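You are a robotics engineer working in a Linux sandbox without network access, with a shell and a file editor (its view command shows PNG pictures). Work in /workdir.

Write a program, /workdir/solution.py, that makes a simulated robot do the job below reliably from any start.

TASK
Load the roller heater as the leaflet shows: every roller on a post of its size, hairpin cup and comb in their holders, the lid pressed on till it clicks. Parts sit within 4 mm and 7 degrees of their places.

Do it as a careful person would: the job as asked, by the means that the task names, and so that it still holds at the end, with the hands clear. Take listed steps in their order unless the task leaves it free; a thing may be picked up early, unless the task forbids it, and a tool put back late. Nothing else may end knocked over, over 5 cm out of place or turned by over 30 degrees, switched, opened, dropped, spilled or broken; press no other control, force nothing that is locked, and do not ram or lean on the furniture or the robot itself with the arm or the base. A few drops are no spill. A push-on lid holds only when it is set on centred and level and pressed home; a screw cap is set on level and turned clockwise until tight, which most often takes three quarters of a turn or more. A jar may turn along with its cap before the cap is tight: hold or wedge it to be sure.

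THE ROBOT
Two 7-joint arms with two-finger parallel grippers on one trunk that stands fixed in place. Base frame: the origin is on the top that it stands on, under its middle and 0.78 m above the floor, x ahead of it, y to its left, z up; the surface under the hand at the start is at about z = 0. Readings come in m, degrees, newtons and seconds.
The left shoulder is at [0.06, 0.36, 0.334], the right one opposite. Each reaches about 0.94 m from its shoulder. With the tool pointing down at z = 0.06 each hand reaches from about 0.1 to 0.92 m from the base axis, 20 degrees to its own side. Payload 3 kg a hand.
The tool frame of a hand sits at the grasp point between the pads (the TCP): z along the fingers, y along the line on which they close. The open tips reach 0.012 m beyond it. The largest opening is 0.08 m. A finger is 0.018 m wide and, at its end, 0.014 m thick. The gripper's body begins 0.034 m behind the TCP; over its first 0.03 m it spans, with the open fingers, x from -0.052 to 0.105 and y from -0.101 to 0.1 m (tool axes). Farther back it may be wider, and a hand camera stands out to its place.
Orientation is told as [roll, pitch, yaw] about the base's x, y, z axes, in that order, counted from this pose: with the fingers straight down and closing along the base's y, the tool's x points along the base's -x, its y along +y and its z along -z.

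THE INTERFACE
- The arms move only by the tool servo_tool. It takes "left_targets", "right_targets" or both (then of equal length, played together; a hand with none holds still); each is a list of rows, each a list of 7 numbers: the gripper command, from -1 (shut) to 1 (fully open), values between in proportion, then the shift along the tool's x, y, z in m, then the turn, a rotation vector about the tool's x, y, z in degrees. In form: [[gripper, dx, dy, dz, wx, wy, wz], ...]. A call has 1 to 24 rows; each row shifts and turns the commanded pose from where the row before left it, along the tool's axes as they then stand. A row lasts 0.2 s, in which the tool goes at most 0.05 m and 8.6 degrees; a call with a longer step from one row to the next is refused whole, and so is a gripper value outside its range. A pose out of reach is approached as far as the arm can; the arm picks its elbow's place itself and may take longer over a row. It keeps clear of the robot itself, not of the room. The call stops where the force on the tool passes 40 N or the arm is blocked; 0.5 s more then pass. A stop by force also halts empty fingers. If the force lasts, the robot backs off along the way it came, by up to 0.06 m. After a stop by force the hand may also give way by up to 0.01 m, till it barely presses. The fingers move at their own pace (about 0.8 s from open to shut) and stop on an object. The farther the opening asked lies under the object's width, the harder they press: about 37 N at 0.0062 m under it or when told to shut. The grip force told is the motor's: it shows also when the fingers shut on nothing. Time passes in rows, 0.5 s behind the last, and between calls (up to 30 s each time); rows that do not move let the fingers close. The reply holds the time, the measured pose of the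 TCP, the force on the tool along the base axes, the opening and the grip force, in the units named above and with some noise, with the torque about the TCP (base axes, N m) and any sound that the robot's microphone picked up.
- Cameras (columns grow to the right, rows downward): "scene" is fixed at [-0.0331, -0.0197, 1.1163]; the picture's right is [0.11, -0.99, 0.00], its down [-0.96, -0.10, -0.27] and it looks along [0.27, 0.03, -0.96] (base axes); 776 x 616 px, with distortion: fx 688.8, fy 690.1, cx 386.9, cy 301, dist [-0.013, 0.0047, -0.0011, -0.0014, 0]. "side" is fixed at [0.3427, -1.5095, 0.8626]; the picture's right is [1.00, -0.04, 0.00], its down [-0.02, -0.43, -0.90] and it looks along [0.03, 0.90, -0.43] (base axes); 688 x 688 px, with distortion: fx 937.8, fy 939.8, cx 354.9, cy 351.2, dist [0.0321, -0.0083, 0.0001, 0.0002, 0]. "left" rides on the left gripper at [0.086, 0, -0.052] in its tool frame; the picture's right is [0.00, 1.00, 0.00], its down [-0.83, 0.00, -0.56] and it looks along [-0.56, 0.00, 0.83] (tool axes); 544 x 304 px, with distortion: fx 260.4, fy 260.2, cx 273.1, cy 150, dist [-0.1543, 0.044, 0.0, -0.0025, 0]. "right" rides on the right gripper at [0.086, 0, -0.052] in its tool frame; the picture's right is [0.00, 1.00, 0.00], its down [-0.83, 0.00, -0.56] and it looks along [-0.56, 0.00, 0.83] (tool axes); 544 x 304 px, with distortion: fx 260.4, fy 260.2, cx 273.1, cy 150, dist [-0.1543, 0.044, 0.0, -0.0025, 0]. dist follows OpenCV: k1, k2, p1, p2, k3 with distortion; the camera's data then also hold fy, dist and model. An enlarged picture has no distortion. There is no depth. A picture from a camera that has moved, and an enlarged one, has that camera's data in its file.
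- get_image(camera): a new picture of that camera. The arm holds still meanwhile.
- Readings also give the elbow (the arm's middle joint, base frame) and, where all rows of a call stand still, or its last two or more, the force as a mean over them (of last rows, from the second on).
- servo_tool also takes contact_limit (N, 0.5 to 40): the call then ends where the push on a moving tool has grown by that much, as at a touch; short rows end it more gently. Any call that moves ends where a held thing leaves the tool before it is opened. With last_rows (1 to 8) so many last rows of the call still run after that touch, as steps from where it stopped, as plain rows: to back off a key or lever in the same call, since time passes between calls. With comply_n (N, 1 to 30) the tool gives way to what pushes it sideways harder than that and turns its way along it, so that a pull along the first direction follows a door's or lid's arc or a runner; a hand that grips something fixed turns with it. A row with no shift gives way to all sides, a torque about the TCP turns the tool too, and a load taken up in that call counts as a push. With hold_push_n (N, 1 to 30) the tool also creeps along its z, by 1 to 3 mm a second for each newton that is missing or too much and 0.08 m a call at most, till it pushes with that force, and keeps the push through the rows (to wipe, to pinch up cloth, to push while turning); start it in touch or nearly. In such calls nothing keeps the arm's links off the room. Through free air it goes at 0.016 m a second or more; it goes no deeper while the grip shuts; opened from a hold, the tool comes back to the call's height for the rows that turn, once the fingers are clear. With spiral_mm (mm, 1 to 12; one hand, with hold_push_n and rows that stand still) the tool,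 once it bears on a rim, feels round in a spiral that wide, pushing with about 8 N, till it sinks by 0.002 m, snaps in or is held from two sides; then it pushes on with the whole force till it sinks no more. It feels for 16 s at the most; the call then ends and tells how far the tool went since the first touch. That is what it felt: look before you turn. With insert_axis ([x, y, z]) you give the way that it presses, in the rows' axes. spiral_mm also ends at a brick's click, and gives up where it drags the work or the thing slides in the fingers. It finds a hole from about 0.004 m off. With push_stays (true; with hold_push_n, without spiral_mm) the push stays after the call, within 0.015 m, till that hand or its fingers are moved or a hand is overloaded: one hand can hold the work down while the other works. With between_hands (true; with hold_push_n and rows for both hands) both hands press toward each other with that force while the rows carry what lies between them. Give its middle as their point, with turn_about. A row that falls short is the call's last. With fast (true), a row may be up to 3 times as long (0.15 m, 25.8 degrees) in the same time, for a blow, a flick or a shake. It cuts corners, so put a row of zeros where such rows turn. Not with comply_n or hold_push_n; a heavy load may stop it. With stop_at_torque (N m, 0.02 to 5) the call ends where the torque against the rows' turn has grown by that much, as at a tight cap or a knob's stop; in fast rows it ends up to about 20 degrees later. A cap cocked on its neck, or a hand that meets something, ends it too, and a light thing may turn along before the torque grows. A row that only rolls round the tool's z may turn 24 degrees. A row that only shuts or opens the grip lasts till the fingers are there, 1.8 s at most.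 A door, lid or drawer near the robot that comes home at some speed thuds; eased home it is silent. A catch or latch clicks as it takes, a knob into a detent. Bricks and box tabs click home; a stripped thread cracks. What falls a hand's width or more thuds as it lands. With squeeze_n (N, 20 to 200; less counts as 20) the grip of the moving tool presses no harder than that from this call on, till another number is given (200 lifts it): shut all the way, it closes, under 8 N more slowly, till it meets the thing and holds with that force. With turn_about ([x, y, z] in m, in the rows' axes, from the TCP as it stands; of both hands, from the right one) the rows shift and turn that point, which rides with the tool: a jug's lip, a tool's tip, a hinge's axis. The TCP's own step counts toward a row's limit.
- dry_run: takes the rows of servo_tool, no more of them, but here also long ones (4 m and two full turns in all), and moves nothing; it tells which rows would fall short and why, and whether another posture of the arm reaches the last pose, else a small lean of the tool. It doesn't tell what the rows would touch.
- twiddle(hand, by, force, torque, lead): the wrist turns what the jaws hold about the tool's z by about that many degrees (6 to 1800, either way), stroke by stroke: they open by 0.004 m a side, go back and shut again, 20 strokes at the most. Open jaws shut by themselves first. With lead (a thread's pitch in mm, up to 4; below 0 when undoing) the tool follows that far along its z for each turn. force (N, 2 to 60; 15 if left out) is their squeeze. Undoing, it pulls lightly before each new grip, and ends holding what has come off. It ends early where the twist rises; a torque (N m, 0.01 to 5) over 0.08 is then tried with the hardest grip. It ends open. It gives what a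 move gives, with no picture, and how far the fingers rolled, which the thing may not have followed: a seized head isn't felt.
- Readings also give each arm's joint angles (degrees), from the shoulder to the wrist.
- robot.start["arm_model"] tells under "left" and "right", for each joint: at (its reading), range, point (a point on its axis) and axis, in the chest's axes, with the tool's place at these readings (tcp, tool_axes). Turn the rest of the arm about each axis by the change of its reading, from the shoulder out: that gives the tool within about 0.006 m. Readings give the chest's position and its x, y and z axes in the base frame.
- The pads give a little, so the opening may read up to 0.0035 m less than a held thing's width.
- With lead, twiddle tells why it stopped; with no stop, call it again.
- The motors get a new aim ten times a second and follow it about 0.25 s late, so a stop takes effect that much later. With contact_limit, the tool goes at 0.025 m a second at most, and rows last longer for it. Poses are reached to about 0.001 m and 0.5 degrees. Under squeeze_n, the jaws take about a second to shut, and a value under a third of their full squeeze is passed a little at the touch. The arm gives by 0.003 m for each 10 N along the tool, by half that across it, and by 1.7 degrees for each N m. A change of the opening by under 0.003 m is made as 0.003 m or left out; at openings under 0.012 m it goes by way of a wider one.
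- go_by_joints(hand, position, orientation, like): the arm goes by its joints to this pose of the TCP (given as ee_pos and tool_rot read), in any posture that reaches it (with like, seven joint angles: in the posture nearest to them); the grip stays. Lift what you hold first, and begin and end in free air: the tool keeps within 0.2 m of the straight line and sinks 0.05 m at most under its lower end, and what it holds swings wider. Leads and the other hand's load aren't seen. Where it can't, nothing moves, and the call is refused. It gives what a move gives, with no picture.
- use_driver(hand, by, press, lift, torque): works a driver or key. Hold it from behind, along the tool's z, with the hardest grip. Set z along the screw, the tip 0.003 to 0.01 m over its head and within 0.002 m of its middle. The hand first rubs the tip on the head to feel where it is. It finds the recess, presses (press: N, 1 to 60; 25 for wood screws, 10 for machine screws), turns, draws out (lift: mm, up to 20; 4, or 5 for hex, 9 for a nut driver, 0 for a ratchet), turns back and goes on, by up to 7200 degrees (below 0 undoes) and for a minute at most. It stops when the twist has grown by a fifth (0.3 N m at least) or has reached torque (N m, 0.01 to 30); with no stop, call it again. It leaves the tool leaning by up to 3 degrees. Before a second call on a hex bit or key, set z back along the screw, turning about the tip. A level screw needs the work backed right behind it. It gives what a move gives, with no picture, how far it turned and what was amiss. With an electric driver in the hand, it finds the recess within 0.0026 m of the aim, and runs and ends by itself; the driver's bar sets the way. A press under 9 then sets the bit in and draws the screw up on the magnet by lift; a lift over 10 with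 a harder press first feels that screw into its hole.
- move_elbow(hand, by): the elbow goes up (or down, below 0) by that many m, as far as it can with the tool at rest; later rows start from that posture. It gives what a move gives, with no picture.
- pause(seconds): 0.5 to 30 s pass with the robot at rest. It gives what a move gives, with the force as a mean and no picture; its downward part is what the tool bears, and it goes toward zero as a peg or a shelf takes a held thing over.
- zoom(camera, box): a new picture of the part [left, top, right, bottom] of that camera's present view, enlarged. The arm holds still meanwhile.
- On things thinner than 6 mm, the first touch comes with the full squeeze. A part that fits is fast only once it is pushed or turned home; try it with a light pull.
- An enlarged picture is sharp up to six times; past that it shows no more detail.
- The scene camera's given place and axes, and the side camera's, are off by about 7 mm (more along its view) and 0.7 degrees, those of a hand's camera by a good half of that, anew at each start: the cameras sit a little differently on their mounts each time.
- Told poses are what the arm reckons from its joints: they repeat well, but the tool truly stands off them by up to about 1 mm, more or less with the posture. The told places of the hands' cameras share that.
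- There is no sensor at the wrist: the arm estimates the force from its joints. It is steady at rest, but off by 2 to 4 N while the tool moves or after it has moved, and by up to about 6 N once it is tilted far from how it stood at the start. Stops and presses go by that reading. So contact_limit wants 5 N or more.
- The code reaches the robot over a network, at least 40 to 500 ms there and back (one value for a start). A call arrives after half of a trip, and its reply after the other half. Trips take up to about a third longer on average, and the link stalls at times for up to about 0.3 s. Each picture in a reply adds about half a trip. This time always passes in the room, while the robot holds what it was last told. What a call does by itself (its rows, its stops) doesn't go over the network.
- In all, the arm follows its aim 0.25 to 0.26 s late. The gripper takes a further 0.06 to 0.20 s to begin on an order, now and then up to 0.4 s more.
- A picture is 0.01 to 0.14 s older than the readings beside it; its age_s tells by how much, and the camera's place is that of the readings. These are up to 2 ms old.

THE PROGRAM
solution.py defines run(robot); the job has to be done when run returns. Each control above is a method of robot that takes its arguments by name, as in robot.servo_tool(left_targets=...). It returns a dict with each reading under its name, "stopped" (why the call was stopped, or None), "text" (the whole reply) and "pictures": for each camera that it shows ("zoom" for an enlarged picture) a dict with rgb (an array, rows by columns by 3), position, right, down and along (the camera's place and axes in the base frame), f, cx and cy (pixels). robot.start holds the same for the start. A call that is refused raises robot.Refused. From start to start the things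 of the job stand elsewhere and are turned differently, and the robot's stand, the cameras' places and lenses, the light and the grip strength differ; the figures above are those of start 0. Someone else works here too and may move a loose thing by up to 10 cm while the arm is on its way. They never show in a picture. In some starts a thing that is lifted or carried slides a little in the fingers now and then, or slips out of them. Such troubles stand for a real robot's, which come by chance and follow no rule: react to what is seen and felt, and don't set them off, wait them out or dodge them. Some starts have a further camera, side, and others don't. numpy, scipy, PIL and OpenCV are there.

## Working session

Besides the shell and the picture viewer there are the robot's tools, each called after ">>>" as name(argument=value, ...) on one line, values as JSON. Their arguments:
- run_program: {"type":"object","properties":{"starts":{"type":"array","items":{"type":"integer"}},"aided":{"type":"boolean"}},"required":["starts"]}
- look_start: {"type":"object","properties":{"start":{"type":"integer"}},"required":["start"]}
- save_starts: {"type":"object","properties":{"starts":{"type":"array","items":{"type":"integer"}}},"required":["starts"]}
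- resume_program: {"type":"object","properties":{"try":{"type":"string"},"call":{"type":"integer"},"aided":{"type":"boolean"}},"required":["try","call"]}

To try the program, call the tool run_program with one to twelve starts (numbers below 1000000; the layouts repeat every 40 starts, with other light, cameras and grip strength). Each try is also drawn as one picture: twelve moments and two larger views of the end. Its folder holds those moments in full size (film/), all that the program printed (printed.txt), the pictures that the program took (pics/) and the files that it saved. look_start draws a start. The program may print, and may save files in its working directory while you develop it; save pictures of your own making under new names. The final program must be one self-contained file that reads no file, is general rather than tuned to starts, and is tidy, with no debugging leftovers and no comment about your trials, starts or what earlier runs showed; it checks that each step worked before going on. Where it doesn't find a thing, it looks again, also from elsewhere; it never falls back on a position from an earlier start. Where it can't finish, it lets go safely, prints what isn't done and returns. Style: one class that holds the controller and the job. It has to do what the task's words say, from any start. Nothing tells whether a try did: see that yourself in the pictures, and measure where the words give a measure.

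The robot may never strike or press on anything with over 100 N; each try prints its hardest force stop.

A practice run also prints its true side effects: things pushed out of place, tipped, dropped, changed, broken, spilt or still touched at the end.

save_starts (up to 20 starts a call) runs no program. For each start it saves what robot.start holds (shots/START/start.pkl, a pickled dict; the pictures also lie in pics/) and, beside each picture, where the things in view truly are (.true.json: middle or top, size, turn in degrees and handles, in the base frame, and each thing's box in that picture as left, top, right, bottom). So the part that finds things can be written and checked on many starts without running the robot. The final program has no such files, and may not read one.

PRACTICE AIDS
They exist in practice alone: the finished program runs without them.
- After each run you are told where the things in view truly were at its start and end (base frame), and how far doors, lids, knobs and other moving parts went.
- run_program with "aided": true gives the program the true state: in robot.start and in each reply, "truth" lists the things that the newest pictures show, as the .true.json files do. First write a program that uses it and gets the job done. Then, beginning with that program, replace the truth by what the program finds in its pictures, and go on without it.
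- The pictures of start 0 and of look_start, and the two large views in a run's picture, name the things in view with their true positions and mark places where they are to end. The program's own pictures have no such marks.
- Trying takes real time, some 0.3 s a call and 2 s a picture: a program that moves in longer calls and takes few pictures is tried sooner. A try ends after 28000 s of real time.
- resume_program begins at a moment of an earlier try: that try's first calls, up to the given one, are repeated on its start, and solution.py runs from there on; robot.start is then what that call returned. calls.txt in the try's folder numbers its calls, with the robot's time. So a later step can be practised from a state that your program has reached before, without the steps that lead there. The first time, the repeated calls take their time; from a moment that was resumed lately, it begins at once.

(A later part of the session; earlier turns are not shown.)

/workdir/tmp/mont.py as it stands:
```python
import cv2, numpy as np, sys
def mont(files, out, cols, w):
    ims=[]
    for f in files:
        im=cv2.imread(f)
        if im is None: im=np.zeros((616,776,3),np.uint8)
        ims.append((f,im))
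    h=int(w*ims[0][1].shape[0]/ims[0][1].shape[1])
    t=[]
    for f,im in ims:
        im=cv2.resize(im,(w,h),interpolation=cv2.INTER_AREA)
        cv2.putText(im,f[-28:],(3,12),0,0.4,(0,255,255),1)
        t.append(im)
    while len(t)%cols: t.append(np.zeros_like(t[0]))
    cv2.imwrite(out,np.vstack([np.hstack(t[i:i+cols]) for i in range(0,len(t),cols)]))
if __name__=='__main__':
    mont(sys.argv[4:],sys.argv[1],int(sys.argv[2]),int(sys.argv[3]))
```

```bash
cd /workdir; ls; ls tmp runs; cat tmp/base.py; cat tmp/kin.py; cat tmp/cam.py; cat tmp/k3.py
```

```text
pics
runs
shots
solution.py
start0
tmp
runs:
003_start4
004_start4
005_start0
006_start7
007_start7

tmp:
base.py
cam.py
e1.py
e2.py
e3.py
g1.py
k1.py
k2.py
k3.py
kin.py
m0.png
m1.png
m2.png
mont.py
import numpy as np, cv2, time, os, pickle
from scipy.spatial.transform import Rotation as Rot
R0=np.diag([-1.,1,-1])
def ori(roll=0,pitch=0,yaw=0): return Rot.from_euler('xyz',[roll,pitch,yaw],degrees=True).as_matrix()@R0
def rpy(R): return Rot.from_matrix(R@R0).as_euler('xyz',degrees=True)
class B:
    def __init__(s,robot):
        s.r=robot; s.last=dict(robot.start); s.g={'left':1,'right':1}; s.log=[]
    def pose(s,h): return np.array(s.last[h+'_ee_pos']), ori(*s.last[h+'_tool_rot'])
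    def upd(s,r):
        s.last.update(r); s.log.append({k:v for k,v in r.items()}); return r
    def rows(s,h,p,R,step=0.045,ang=8,start=None):
        p0,Rs=start or s.pose(h)
        rv=Rot.from_matrix(Rs.T@R).as_rotvec()
        n=max(1,int(np.ceil(max(np.linalg.norm(p-p0)/step,np.degrees(np.linalg.norm(rv))/ang))))
        out=[];Rc=Rs
        for i in range(n):
            out.append([s.g[h]]+list(map(float,Rc.T@(p-p0)/n))+list(map(float,np.degrees(rv/n))))
            Rc=Rc@Rot.from_rotvec(rv/n).as_matrix()
        return out
    def move(s,h,p,R=None,step=0.045,ang=8,**kw):
        p=np.array(p,float)
        if R is None: R=s.pose(h)[1]
        rows=s.rows(h,p,R,step,ang)
        for i in range(0,len(rows),24):
            t=time.time()
            r=s.upd(s.r.servo_tool(**{h+'_targets':rows[i:i+24]},**kw))
            if r['stopped']: break
        print('mv',h,np.round(p,4),np.round(rpy(R),1),'->',r[h+'_ee_pos'],r[h+'_tool_rot'],'q',r[h+'_joint angles'],'F',r[h+'_contact_force'],'w',r[h+'_gripper_width'],r['stopped'],'t',r['time_s'],'real %.1f'%(time.time()-t),list(r.get('pictures',{})))
        return r
    def grip(s,h,w,**kw):
        s.g[h]=float(np.clip(w/0.04-1,-1,1))
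        r=s.upd(s.r.servo_tool(**{h+'_targets':[[s.g[h],0,0,0,0,0,0]]},**kw))
        print('grip',h,w,r[h+'_gripper_width'],r[h+'_grasp_force'],r[h+'_contact_force'],r['time_s'])
        return r
    def pic(s,c): return s.upd(s.r.get_image(camera=c))['pictures'][c]
    def zoom(s,c,box): return s.upd(s.r.zoom(camera=c,box=[int(b) for b in box]))['pictures']['zoom']
    def zoomat(s,c,X,r):
        p=s.r.start['pictures'][c]; u,v=proj(p,X); H,W=p['rgb'].shape[:2]
        return s.zoom(c,[max(0,u-r),max(0,v-r*H/W),min(W,u+r),min(H,v+r*H/W)])
    def save(s): pickle.dump(s.log,open('log.pkl','wb'))
def proj(p,X):
    d=np.array(X)-p['position']; z=d@p['along']
    return p['cx']+p['f']*(d@p['right'])/z, p['cy']+p['f']*(d@p['down'])/z
import numpy as np
from scipy.spatial.transform import Rotation as Rot
def turn(axis, ang):
    K=np.array([[0,-axis[2],axis[1]],[axis[2],0,-axis[0]],[-axis[1],axis[0],0]])
    return np.eye(3)+np.sin(ang)[...,None,None]*K+(1-np.cos(ang))[...,None,None]*(K@K)
class Arm:
    def __init__(s,start,h):
        m=start['arm_model'][h]; C=np.array(start['chest axes']); c=np.array(start['chest position'])
        s.q0=np.radians(m['at']); s.lim=np.radians(m['range'])
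        s.P=np.array(m['point'])@C+c; A=np.array(m['axis'])@C; s.A=A/np.linalg.norm(A,axis=1)[:,None]
        s.p0=np.array(m['tcp'])@C+c; s.R0=Rot.from_matrix((np.array(m['tool_axes'])@C).T).as_matrix()
        S,_,U,E,W,_,V=s.P; a2,a4,a6=s.A[1],s.A[3],s.A[5]; z=s.R0[:,2]
        d=s.A[4]*np.sign(s.A[4]@(W-E)); X=np.array([1.,0,0]); Z=np.array([0,0,1.]); G=S*[1,1,0]
        caps=[(0,G+.04*Z-.085*X,G+.04*Z-.01*X,.085),(0,G+.1*Z,S,.06),(1,S-.07*a2,S+.07*a2,.06),(2,S,U,.06),(3,E-.06*a4,E+.06*a4,.06),
              (4,W-.384*d,W-.22*d,.06),(5,W-.22*d-.03*a6,W-.08*d-.085*a6,.04),(5,W-.08*a6,W-.0*a6,.05),(6,W,V,.048),(6,V-.045*z,V+.06*z,.045)]
        L=[];C_=[];r=[]
        for l,a,b,rad in caps:
            n=int(np.ceil(np.linalg.norm(b-a)/.035))+1
            for t in np.linspace(0,1,n): L.append(l);C_.append(a+t*(b-a));r.append(rad)
        s.L=np.array(L);s.C=np.array(C_);s.r=np.array(r)
    def chain(s,q):
        q=np.asarray(q); R=np.broadcast_to(np.eye(3),q.shape[:-1]+(3,3)); t=np.zeros(q.shape[:-1]+(3,)); Rs=[R];ts=[t]
        for i in range(7):
            Ri=turn(s.A[i],q[...,i]-s.q0[i]); ti=s.P[i]-Ri@s.P[i]
            t=t+(R@ti[...,None])[...,0]; R=R@Ri; Rs.append(R);ts.append(t)
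        return np.stack(Rs,-3),np.stack(ts,-2)
    def fk(s,q,jac=False):
        Rs,ts=s.chain(q); p=Rs[...,7,:,:]@s.p0+ts[...,7,:]; R=Rs[...,7,:,:]@s.R0
        if not jac: return p,R
        A=(Rs[...,:7,:,:]@s.A[...,None])[...,0]; P=(Rs[...,:7,:,:]@s.P[...,None])[...,0]+ts[...,:7,:]
        J=np.concatenate([np.cross(A,p[...,None,:]-P),A],-1).swapaxes(-1,-2)
        return p,R,J
    def spheres(s,q):
        Rs,ts=s.chain(q)
        return (Rs[...,s.L,:,:]@s.C[...,None])[...,0]+ts[...,s.L,:]
    def ik(s,q,p,R,iters=30,W=None):
        q=np.array(q,float); 
        for _ in range(iters):
            pc,Rc,J=s.fk(q,True)
            e=np.concatenate([p-pc,Rot.from_matrix((R@Rc.swapaxes(-1,-2)).reshape(-1,3,3)).as_rotvec().reshape(pc.shape)],-1)
            dq=(J.swapaxes(-1,-2)@np.linalg.solve(J@J.swapaxes(-1,-2)+1e-4*np.eye(6),e[...,None]))[...,0]
            dq*=np.minimum(1,.3/(np.abs(dq).max(-1,keepdims=True)+1e-9))
            q=np.clip(q+dq,s.lim[:,0],s.lim[:,1])
        return q,e

def dot(a,b): return (a*b).sum(-1)
def mv(R,v): return (R@v[...,None])[...,0]
def swing(axis,a,b):
    a=a-axis*dot(a,axis)[...,None]; b=b-axis*dot(b,axis)[...,None]
    return np.arctan2(dot(axis,np.cross(a,b)),dot(a,b))
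def two_turns(w1,w2,a,b,sign):
    k=w1@w2; al=(k*dot(w2,a)-dot(w1,b))/(k*k-1); be=(k*dot(w1,b)-dot(w2,a))/(k*k-1); n=np.cross(w1,w2)
    g2=(dot(a,a)-al**2-be**2-2*al*be*k)/(n@n)
    c=al[...,None]*w1+be[...,None]*w2+(sign*np.sqrt(np.where(g2>=0,g2,np.nan)))[...,None]*n
    return swing(w1,c,b),swing(w2,a,c)
def postures(s,p,R,n=42):
    """p (N,3), R (N,3,3) -> index, q"""
    q7=np.linspace(s.lim[6,0]+.15,s.lim[6,1]-.15,n)
    S,E,W,V=s.P[0],s.P[3],s.P[4],s.P[6]
    Rg=(R@s.R0.T)[:,None]; R7=turn(s.A[6],s.q0[6]-q7)
    Rw=Rg@R7; Wt=mv(Rg,mv(R7,W-V)+V-s.p0)+p[:,None]
    u,v=W-E,S-E
    c=(u@u+v@v-dot(Wt-S,Wt-S))/(2*np.linalg.norm(u)*np.linalg.norm(v))
    a0=swing(s.A[3],u,v); d4=a0-np.sign(a0)*np.arccos(np.where(np.abs(c)<=1,c,np.nan))
    R4=turn(s.A[3],d4); a=mv(Rw.swapaxes(-1,-2),S-Wt); b=mv(R4.swapaxes(-1,-2),v)-u
    out=[]
    for s1 in (1,-1):
        d5,d6=two_turns(s.A[4],s.A[5],a,b,s1)
        R123=Rw@(R4@turn(s.A[4],d5)@turn(s.A[5],d6)).swapaxes(-1,-2)
        for s2 in (1,-1):
            d1,d2=two_turns(s.A[0],s.A[1],s.A[2]+0*a,R123@s.A[2],s2)
            rest=(turn(s.A[0],d1)@turn(s.A[1],d2)).swapaxes(-1,-2)@R123
            d3=swing(s.A[2],s.A[1],rest@s.A[1])
            out.append(np.stack([d1,d2,d3,d4,d5,d6,q7-s.q0[6]+0*d1],-1)+s.q0)
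    q=np.stack(out,2); mid=s.lim.mean(1); q=(q-mid+np.pi)%(2*np.pi)-np.pi+mid
    ok=((q>s.lim[:,0]+.04)&(q<s.lim[:,1]-.04)).all(-1)
    return np.nonzero(ok)[0],q[ok]
Arm.postures=postures
import numpy as np, cv2, json, pickle, glob
from scipy.spatial.transform import Rotation as Rot
def load(path):
    d=json.load(open(path.replace('.png','.json')))
    for k in ('position','right','down','along'): d[k]=np.array(d[k],float)
    d['rgb']=cv2.imread(path)[:,:,::-1].copy()
    return d
def project(p,X,corr=None):
    X=np.asarray(X,float); M=np.array([p['right'],p['down'],p['along']])
    c=(X-p['position'])@M.T
    if corr is not None: c=(c-corr[:3])@Rot.from_rotvec(corr[3:]).as_matrix()
    x,y=c[...,0]/c[...,2],c[...,1]/c[...,2]
    if 'dist' in p:
        k1,k2,p1,p2,k3=p['dist']; r2=x*x+y*y; g=1+k1*r2+k2*r2*r2+k3*r2**3
        x,y=x*g+2*p1*x*y+p2*(r2+2*x*x), y*g+p1*(r2+2*y*y)+2*p2*x*y
    return np.stack([p['cx']+p['f']*x,p['cy']+p.get('fy',p['f'])*y],-1)
def rect(p,z,x0,x1,y0,y1,res,corr=None,grid=0.01):
    xs=np.arange(x1,x0,-res); ys=np.arange(y1,y0,-res)
    X=np.stack(np.broadcast_arrays(xs[:,None],ys[None,:],z),-1)
    uv=project(p,X,corr).astype(np.float32)
    return cv2.remap(p['rgb'],uv[...,0],uv[...,1],cv2.INTER_CUBIC)
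import sys,re,time; sys.path.insert(0,'tmp')
from cam import *; from kin import *; from base import ori,rpy
np.set_printoptions(precision=3,suppress=True,linewidth=170); np.seterr(all='ignore')
from scipy.spatial.distance import cdist
st=pickle.load(open('shots/7/start.pkl','rb')); A={h:Arm(st,h) for h in ('left','right')}
HAND=np.array([[0,y,-.057,.022] for y in np.linspace(-.08,.08,7)]+[[0,y,-.08,.029] for y in np.linspace(-.07,.07,6)]+[[.086,0,-.052,.018],[.055,0,-.075,.01],[-.036,0,-.064,.024],[0,-.062,-.122,.026],[0,.07,-.112,.015],[0,.03,0,.012],[0,-.03,0,.012]])
def body(a,q):
    p,R=a.fk(q); return np.concatenate([a.spheres(q),HAND[:,:3]@R.swapaxes(-1,-2)+p[...,None,:]],-2),np.r_[a.r,HAND[:,3]],np.r_[a.L,[7]*len(HAND)]
PARK=[np.radians([q1,-35,0,100,0,100,0]) for q1 in (-60,-35,-10,15,40)]
POLE=np.array([[0,0,.03,.055],[.055,0,.1,.03],[0,0,.1,.035]]+[[-.3*(z-.1),0,z,.03] for z in np.arange(.14,.7,.04)])
def clr(h,q):
    a=A[h]; o=A['left' if h=='right' else 'right']; C,r,L=body(a,q); m=L>=3
    def d(sel,Co,ro): return (cdist(C[:,sel].reshape(-1,3),Co).reshape(len(q),sel.sum(),-1)-r[sel,None]-ro).min((1,2))
    own=np.minimum(d(L>=6,C[0,L==0],r[L==0])-.01,d(m,POLE[:,:3],POLE[:,3]))
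    far,near=L>=5,(L==1)|(L==2)
    far&=np.linalg.norm(body(a,a.q0)[0]-a.P[3],axis=1)>.3
    own=np.minimum(own,(np.linalg.norm(C[:,far,None]-C[:,None,near],axis=-1)-r[far,None]-r[near]).min((1,2)))
    own=np.minimum(own,d(far,C[0,L==0],r[L==0]))
    oth=[]
    for pk in PARK:
        Co,ro,Lo=body(o,pk); oth.append(d(m,Co,ro+.01*(Lo==0)))
    oth=np.array(oth)
    return np.minimum(own,oth.max(0)),oth.argmax(0)
def best(h,P,Rs):
    i,q=A[h].postures(P,Rs)
    if not len(i): return None
    keep=(np.abs(q[:,1])<1.45); i,q=i[keep],q[keep]
    if not len(i): return None
    c,k=clr(h,q); j=c.argmax(); return c[j],i[j],k[j],q[j]
if __name__=='__main__':
    p,R=A['left'].fk(A['left'].q0+.2); i,q=A['left'].postures(p[None],R[None]); print(len(q),np.abs(A['left'].fk(q)[0]-p).max(),np.abs(A['left'].fk(q)[1]-R).max())
    seen=set()
    for s in range(40):
        for t in json.load(open(f'shots/{s}/pics/000_scene.true.json'))['things']:
            c=np.array(t['centre'])
            if 'hair roller' not in t['name'] or np.hypot(c[0]-.06,c[1]+.36)>.245 or tuple(c) in seen: continue
            seen.add(tuple(c)); line=f"{s} {t['name'][0]} {c[:2]} d={np.hypot(c[0]-.06,c[1]+.36):.3f} {'LY%d'%t['yaw'] if t['tilt']>45 else ''}"
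            for h in ('right','left'):
                line+=' '+h[0].upper()+':'
                for th in (0,15,30,45):
                    if t['tilt']>45:
                        yaws=[t['yaw']+90,t['yaw']-90]; P=c+[0,0,.003]
                    else: yaws=range(0,360,20); P=c+[0,0,.017]
                    Rs=np.array([ori(0,sg*th,y) for y in yaws for sg in (1,-1)])
                    b=best(h,np.tile(P,(len(Rs),1)),Rs)
                    line+=' %4s'%('-' if b is None else '%d'%(1000*b[0]))
            print(line)
```

View /workdir/start0/pics/000_scene.png

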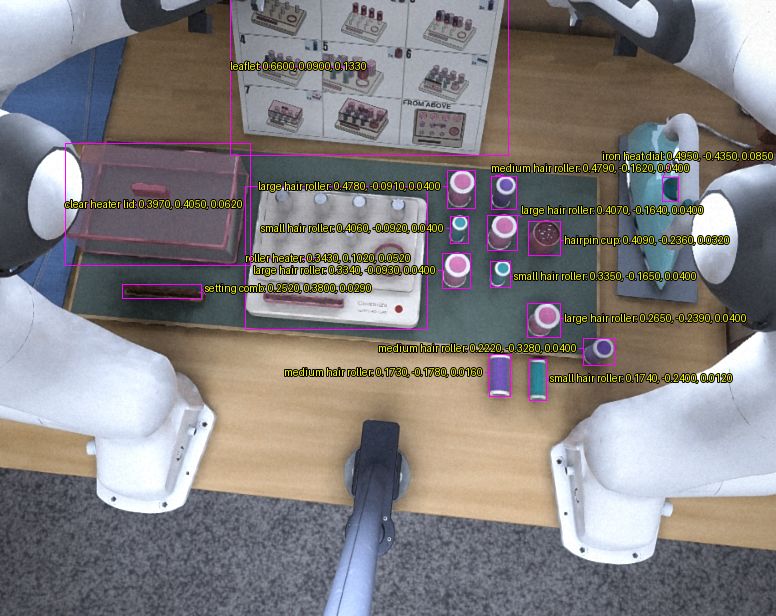

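```bash
cd /workdir; cat tmp/e2.py; cat tmp/g1.py; ls runs/005_start0/pics runs/006_start7/pics runs/004_start4/pics | grep -v json | tr '\n' ' '; cat shots/7/pics/000_scene.true.json | head -c 3000
```

```text
def run(robot):
    b=B(robot)
    def look(h,p,R,zooms=()):
        b.move(h,p,R)
        r=b.upd(robot.pause(seconds=1.0)); print('   settled',r[h+'_ee_pos'],r[h+'_tool_rot'],r[h+'_contact_force'])
        im=b.pic(h)
        for X,rr in zooms:
            u,v=proj(im,X)
            u=np.clip(u,rr,544-rr); v=np.clip(v,rr*304/544,304-rr*304/544)
            b.zoom(h,[u-rr,v-rr*304/544+.5,u+rr,v+rr*304/544])
    b.move('right',[0.5,-0.35,0.36])
    b.move('left',[0.5,0.35,0.36])
    look('left',[0.40,0.37,0.22],ori(),[([0.26,0.37,0.03],100),([0.405,0.392,0.11],70)])
    look('left',[0.36,0.25,0.20],ori(yaw=90),[([0.26,0.37,0.03],60),([0.405,0.392,0.11],60),([0.405,0.26,0.03],140)])
    look('left',[0.45,0.42,0.20],ori(pitch=30),[([0.26,0.37,0.03],100),([0.405,0.392,0.11],70)])
    b.move('left',[0.5,0.5,0.36],ori())
    b.zoomat('side',[0.26,0.37,0.03],58)
    b.zoomat('side',[0.405,0.39,0.06],62)
    b.zoomat('side',[0.345,0.09,0.05],80)
    b.zoomat('side',[0.3,-0.2,0.05],100)
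    b.zoomat('scene',[0.26,0.37,0.03],70)
    b.zoomat('scene',[0.345,0.09,0.05],120)
    b.pic('scene')
    look('right',[0.36,-0.12,0.16],ori(),[([0.172,-0.159,0.016],60)])
    look('right',[0.40,0.09,0.2],ori(),[([0.27,0.13,0.05],130),([0.34,0.0,0.05],80)])
    look('right',[0.34,0.0,0.15],ori(yaw=90),[([0.27,0.13,0.05],130)])
    b.move('right',[0.36,-0.1,0.2],ori(yaw=90))
    look('right',[0.28,-0.12,0.14],ori(yaw=170),[([0.172,-0.159,0.016],60)])
    b.save()
import sys; sys.path.insert(0,'tmp')
from cam import *
from scipy.optimize import least_squares
np.set_printoptions(precision=4,suppress=True,linewidth=150)
P='runs/006_start7/pics/'
a=load(P+'029_zoom.png'); b=load(P+'026_zoom.png')
def back(p,u,v,axis,val):
    d=p['along']+p['right']*(u-p['cx'])/p['f']+p['down']*(v-p['cy'])/p['f']
    return p['position']+d*(val-p['position'][axis])/d[axis]
ua=[(136,153),(273,130),(408,106),(545,83),(152,268),(279,247),(406,225),(168,380),(296,357),(424,335)]
ub=[(1349,98),(1352,171),(1354,254),(1357,346),(1183,97),(1177,164),(1170,238),(1025,96),(1012,163),(997,237)]
A=np.array([back(a,u,v,2,.094) for u,v in ua]); Bq=np.array([back(b,u-776,v,2,.094) for u,v in ub])
oa=np.array([0,A[:4,1].mean()-.09,0]); ob=np.array([0,Bq[:4,1].mean()-.09,0])
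print(np.c_[A-oa-[.345,.09,0],Bq-ob-[.345,.09,0]])
print('offs',oa,ob)
for n,(u,v),z in (('c1',(53,135),.036),('c2',(632,35),.036),('c3',(712,462),.036),('c4',(115,570),.036),('ring',(562,274),.056),('dot',(637,437),.038),('s1',(164,501),.052),('s2',(444,453),.052),('s3',(448,480),.052),('s4',(167,527),.052),('d1',(78,131),.044),('d2',(607,44),.044),('d3',(667,365),.044),('d4',(123,458),.044)):
    print(n,back(a,u,v,2,z)-oa-[.345,.09,0])
print('roller tops',back(b,1020-776,604,2,.071)-ob,back(b,1309-776,607,2,.071)-ob)
y=Bq[3,1]; print('L post base front',back(b,1357-776,507,1,y-.0115),'dia',back(b,1400-776,400,1,y)-back(b,1313-776,400,1,y),'top dia',back(b,1390-776,346,1,y)-back(b,1324-776,346,1,y))
y=Bq[6,1]; print('M post base front',back(b,1170-776,385,1,y-.008),'dia',back(b,1201-776,320,1,y)-back(b,1141-776,320,1,y),'top dia',back(b,1191-776,238,1,y)-back(b,1149-776,238,1,y))
y=Bq[9,1]; print('S post base front',back(b,1000-776,381,1,y-.005),'dia',back(b,1020-776,320,1,y)-back(b,980-776,320,1,y),'top dia',back(b,1008-776,238,1,y)-back(b,985-776,238,1,y))
yr=back(a,562,274,2,.056)[1]-oa[1]+ob[1]
print('ring',back(b,1070-776,438,1,yr),back(b,1168-776,438,1,yr)-back(b,972-776,438,1,yr),back(b,1070-776,520,1,yr-.0265))
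for v in (541,553,568): print('deck',back(b,400,v,1,.09-.1265+ob[1]))
for v in (586,603): print('base',back(b,400,v,1,.09-.14+ob[1]))
ys=back(a,446,466,2,.052)[1]-oa[1]+ob[1]
print('slot',back(b,826-776,347,1,ys),back(b,826-776,388,1,ys),back(b,848-776,347,1,ys)-back(b,804-776,347,1,ys))
runs/004_start4/pics: 000_left.png 000_right.png 000_scene.png 000_side.png 001_zoom.png 002_zoom.png 003_zoom.png 004_zoom.png 005_zoom.png 006_zoom.png 007_zoom.png 008_zoom.png 009_zoom.png  runs/005_start0/pics: 000_left.png 000_right.png 000_scene.png 000_side.png 003_right.png 004_zoom.png 007_zoom.png 008_right.png 010_right.png 011_zoom.png 014_right.png 015_zoom.png 017_right.png 024_scene.png 025_side.png  runs/006_start7/pics: 000_left.png 000_right.png 000_scene.png 000_side.png 006_left.png 007_zoom.png 008_zoom.png 012_left.png 013_zoom.png 014_zoom.png 015_zoom.png 019_left.png 020_zoom.png 021_zoom.png 024_zoom.png 025_zoom.png 026_zoom.png 027_zoom.png 028_zoom.png 029_zoom.png 030_scene.png 033_right.png 034_zoom.png 038_right.png 039_zoom.png 041_zoom.png 045_right.png 046_zoom.png 051_right.png 052_zoom.png {"time_s": 0.0, "things": [{"name": "roller heater", "centre": [0.345, 0.09, 0.052], "size": [0.28, 0.22, 0.085], "yaw": -90.0, "tilt": 0, "foot_top_z": [0.009, 0.094], "box": [203, 190, 407, 361]}, {"name": "large hair roller", "centre": [0.26, -0.249, 0.04], "size": [0.04, 0.04, 0.062], "yaw": -90.0, "tilt": 0, "foot_top_z": [0.009, 0.071], "box": [519, 272, 554, 306]}, {"name": "large hair roller", "centre": [0.332, -0.105, 0.04], "size": [0.04, 0.04, 0.062], "yaw": -90.0, "tilt": 0, "foot_top_z": [0.009, 0.071], "box": [419, 241, 448, 276]}, {"name": "large hair roller", "centre": [0.404, -0.177, 0.04], "size": [0.04, 0.04, 0.062], "yaw": -90.0, "tilt": 0, "foot_top_z":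 [0.009, 0.071], "box": [456, 187, 486, 224]}, {"name": "large hair roller", "centre": [0.476, -0.105, 0.04], "size": [0.04, 0.04, 0.062], "yaw": -90.0, "tilt": 0, "foot_top_z": [0.009, 0.071], "box": [403, 150, 430, 188]}, {"name": "medium hair roller", "centre": [0.26, -0.105, 0.04], "size": [0.032, 0.032, 0.062], "yaw": -90.0, "tilt": 0, "foot_top_z": [0.009, 0.071], "box": [430, 291, 455, 319]}, {"name": "medium hair roller", "centre": [0.172, -0.159, 0.016], "size": [0.032, 0.032, 0.062], "yaw": 80.0, "tilt": 89, "foot_top_z": [-0.007, 0.039], "box": [476, 337, 498, 380]}, {"name": "medium hair roller", "centre": [0.476, -0.177, 0.04], "size": [0.032, 0.032, 0.062], "yaw": -90.0, "tilt": 0, "foot_top_z": [0.009, 0.071], "box": [450, 144, 475, 178]}, {"name": "small hair roller", "centre": [0.26, -0.177, 0.04], "size": [0.025, 0.025, 0.062], "yaw": -90.0, "tilt": 0, "foot_top_z": [0.009, 0.071], "box": [479, 285, 501, 309]}, {"name": "small hair roller", "centre": [0.195, -0.298, 0.031], "size": [0.025, 0.025, 0.062], "yaw": 8.0, "tilt": 0, "foot_top_z": [0.0, 0.062], "box": [563, 315, 589, 337]}, {"name": "small hair roller", "centre": [0.404, -0.105, 0.04], "size": [0.025, 0.025, 0.062], "yaw": -90.0, "tilt": 0, "foot_top_z": [0.009, 0.071], "box": [416, 200, 434, 227]}, {"name": "hairpin cup", "centre": [0.404, -0.249, 0.032], "size": [0.045, 0.045, 0.046], "yaw": -90.0, "tilt": 0, "foot_top_z": [0.009, 0.055], "box": [499, 181, 533, 218]}, {"name": "setting comb", "centre": [0.26, 0.37, 0.029], "size": [0.12, 0.005, 0.04], "yaw": -90.0, "tilt": 0, "foot_top_z": [0.009, 0.049], "box": [85, 351, 170, 371]}, {"name": "clear heater lid", "centre": [0.405, 0.392, 0.062], "size": [0.262, 0.166, 0.105], "yaw": -90.0, "tilt": 0, "foot_top_z": [0.009, 0.114], "box": [-6,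 193, 197, 331]}, {"name": "leaflet", "centre": [0.66, 0.09, 0.133], "size": [0.42, 0.193, 0.265], "yaw": -90.0, "tilt": 0, "foot_top_z": [0.0, 0.265], "box": [87, -17, 414, 168]}, {"name": "iron heat dial", "centre": [0.495, -0.435, 0.085], "handles": [[0.495, -0.435, 0.086]], "moves": "turns", "axis": [0.0, 0.0, -1.0], "pivot": [0.495, -0.435, 0.08], "now": 0.0, "shut_open": [0.0, 270.0], "box": [615, 98, 635, 126]}]}
```

```bash
cd /workdir; cat runs/006_start7/printed.txt | cut -c1-260 | head -60; cat runs/006_start7/calls.txt | head -70
```

```text
mv right [ 0.5  -0.35  0.36] [0.  0.1 0. ] -> [0.5006, -0.3495, 0.3597] [0.0, 0.1, 0.0] q [2.3, -19.7, -0.8, 135.4, -0.3, 64.3, 1.6] F [2.7, -1.3, -0.7] w 0.08 None t 1.9 real 1.1 []
mv left [0.5  0.35 0.36] [0. 0. 0.] -> [0.5006, 0.3504, 0.3593] [-0.1, -0.1, 0.0] q [5.0, -19.8, -3.5, 135.6, -1.2, 64.1, 2.3] F [-1.2, 1.6, -0.3] w 0.08 None t 3.8 real 1.1 []
mv left [0.4  0.37 0.22] [0. 0. 0.] -> [0.3996, 0.3702, 0.2202] [0.0, -0.1, 0.0] q [2.8, -27.1, -5.0, 164.2, -3.4, 42.7, 0.7] F [0.4, 2.0, 0.4] w 0.08 None t 5.4 real 1.0 []
   settled [0.3994, 0.37, 0.2207] [0.0, 0.0, 0.0] [0.3, 1.6, 0.4]
mv left [0.36 0.25 0.2 ] [ 0.  0. 90.] -> [0.3599, 0.2498, 0.2003] [0.1, 0.0, 90.1] q [-1.3, -30.2, 25.7, 168.1, 19.4, 41.4, 96.6] F [-1.9, 1.5, 0.1] w 0.08 None t 11.8 real 2.1 []
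   settled [0.36, 0.2499, 0.2004] [0.1, 0.1, 89.9] [-1.9, 1.4, -0.1]
mv left [0.45 0.42 0.2 ] [ 0. 30.  0.] -> [0.4499, 0.4205, 0.2006] [0.2, 30.0, 0.0] q [-6.3, 2.6, -0.8, 133.9, -3.8, 73.2, -5.1] F [-1.7, -0.4, 1.0] w 0.08 None t 18.6 real 2.0 []
   settled [0.4498, 0.4201, 0.2006] [0.3, 29.9, 0.3] [-1.5, -0.5, 1.3]
mv left [0.5  0.5  0.36] [0. 0. 0.] -> [0.5, 0.5003, 0.3595] [0.0, 0.1, -0.2] q [-10.4, -16.0, -6.8, 131.8, -2.1, 64.2, -16.2] F [-1.4, 1.7, 0.0] w 0.08 None t 23.6 real 1.3 []
mv right [ 0.36 -0.12  0.16] [0. 0. 0.] -> [0.3593, -0.1202, 0.16] [-0.2, 0.0, 0.0] q [16.9, -9.5, 23.3, 158.8, 7.1, 30.2, 33.7] F [0.0, 0.9, -0.1] w 0.08 None t 29.2 real 1.5 []
   settled [0.3596, -0.1203, 0.1602] [0.0, 0.1, 0.0] [-0.1, 1.3, -0.2]
mv right [0.4  0.09 0.2 ] [0. 0. 0.] -> [0.4, 0.0894, 0.2006] [0.0, 0.0, 0.0] q [24.2, 14.2, 29.3, 123.1, -9.8, 44.9, 59.7] F [0.7, 0.2, -1.0] w 0.08 None t 34.4 real 1.5 []
   settled [0.4, 0.0894, 0.2005] [-0.1, 0.0, 0.0] [0.7, 0.3, -1.1]
mv right [0.34 0.   0.15] [ 0.  0. 90.] -> [0.3394, 0.0006, 0.1499] [-0.1, -0.3, 90.1] q [12.2, 4.2, 39.4, 146.1, -5.0, 30.4, -34.4] F [1.1, -1.9, -0.5] w 0.08 None t 40.7 real 2.0 []
   settled [0.3394, 0.0005, 0.1495] [0.0, -0.3, 89.9] [1.5, -2.0, -0.2]
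mv right [ 0.36 -0.1   0.2 ] [ 0.  0. 90.] -> [0.3602, -0.1, 0.2008] [0.1, -0.1, 90.0] q [10.5, -15.2, 32.0, 155.1, 13.1, 38.7, -58.7] F [0.5, 1.4, -3.3] w 0.08 None t 44.8 real 0.9 []
mv right [ 0.28 -0.12  0.14] [  0.   0. 170.] -> [0.2801, -0.1203, 0.1399] [-0.1, 0.5, 170.2] q [30.4, -15.2, 20.7, 169.6, 11.8, 24.9, -130.6] F [2.8, -1.4, -0.9] w 0.08 None t 47.8 real 1.7 []
   settled [0.2801, -0.1203, 0.1399] [0.0, 0.4, 170.0] [2.8, -1.4, -0.9]
1 1.9 s servo_tool
2 3.8 s servo_tool
3 5.4 s servo_tool
4 7.2 s pause
5 7.5 s get_image
6 7.9 s zoom
7 8.4 s zoom
8 11.8 s servo_tool
9 13.6 s pause
10 13.9 s get_image
11 14.4 s zoom
12 14.8 s zoom
13 15.2 s zoom
14 18.6 s servo_tool
15 20.4 s pause
16 20.7 s get_image
17 21.1 s zoom
18 21.5 s zoom
19 23.6 s servo_tool
20 23.9 s zoom
21 24.4 s zoom
22 24.8 s zoom
23 25.3 s zoom
24 25.7 s zoom
25 26.2 s zoom
26 26.6 s get_image
27 29.2 s servo_tool
28 31.0 s pause
29 31.3 s get_image
30 31.7 s zoom
31 34.4 s servo_tool
32 36.2 s pause
33 36.5 s get_image
34 36.9 s zoom
35 37.4 s zoom
36 40.7 s servo_tool
37 42.5 s pause
38 42.8 s get_image
39 43.2 s zoom
40 44.8 s servo_tool
41 47.8 s servo_tool
42 49.6 s pause
43 49.9 s get_image
44 50.4 s zoom
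```

```bash
cd /workdir; P=runs/006_start7/pics; python3 tmp/mont.py tmp/m0.png 3 544 $P/006_left.png $P/012_left.png $P/019_left.png $P/033_right.png $P/038_right.png $P/045_right.png $P/051_right.png $P/034_zoom.png $P/052_zoom.png $P/039_zoom.png $P/041_zoom.png $P/046_zoom.png
```

```text
(no output)
```

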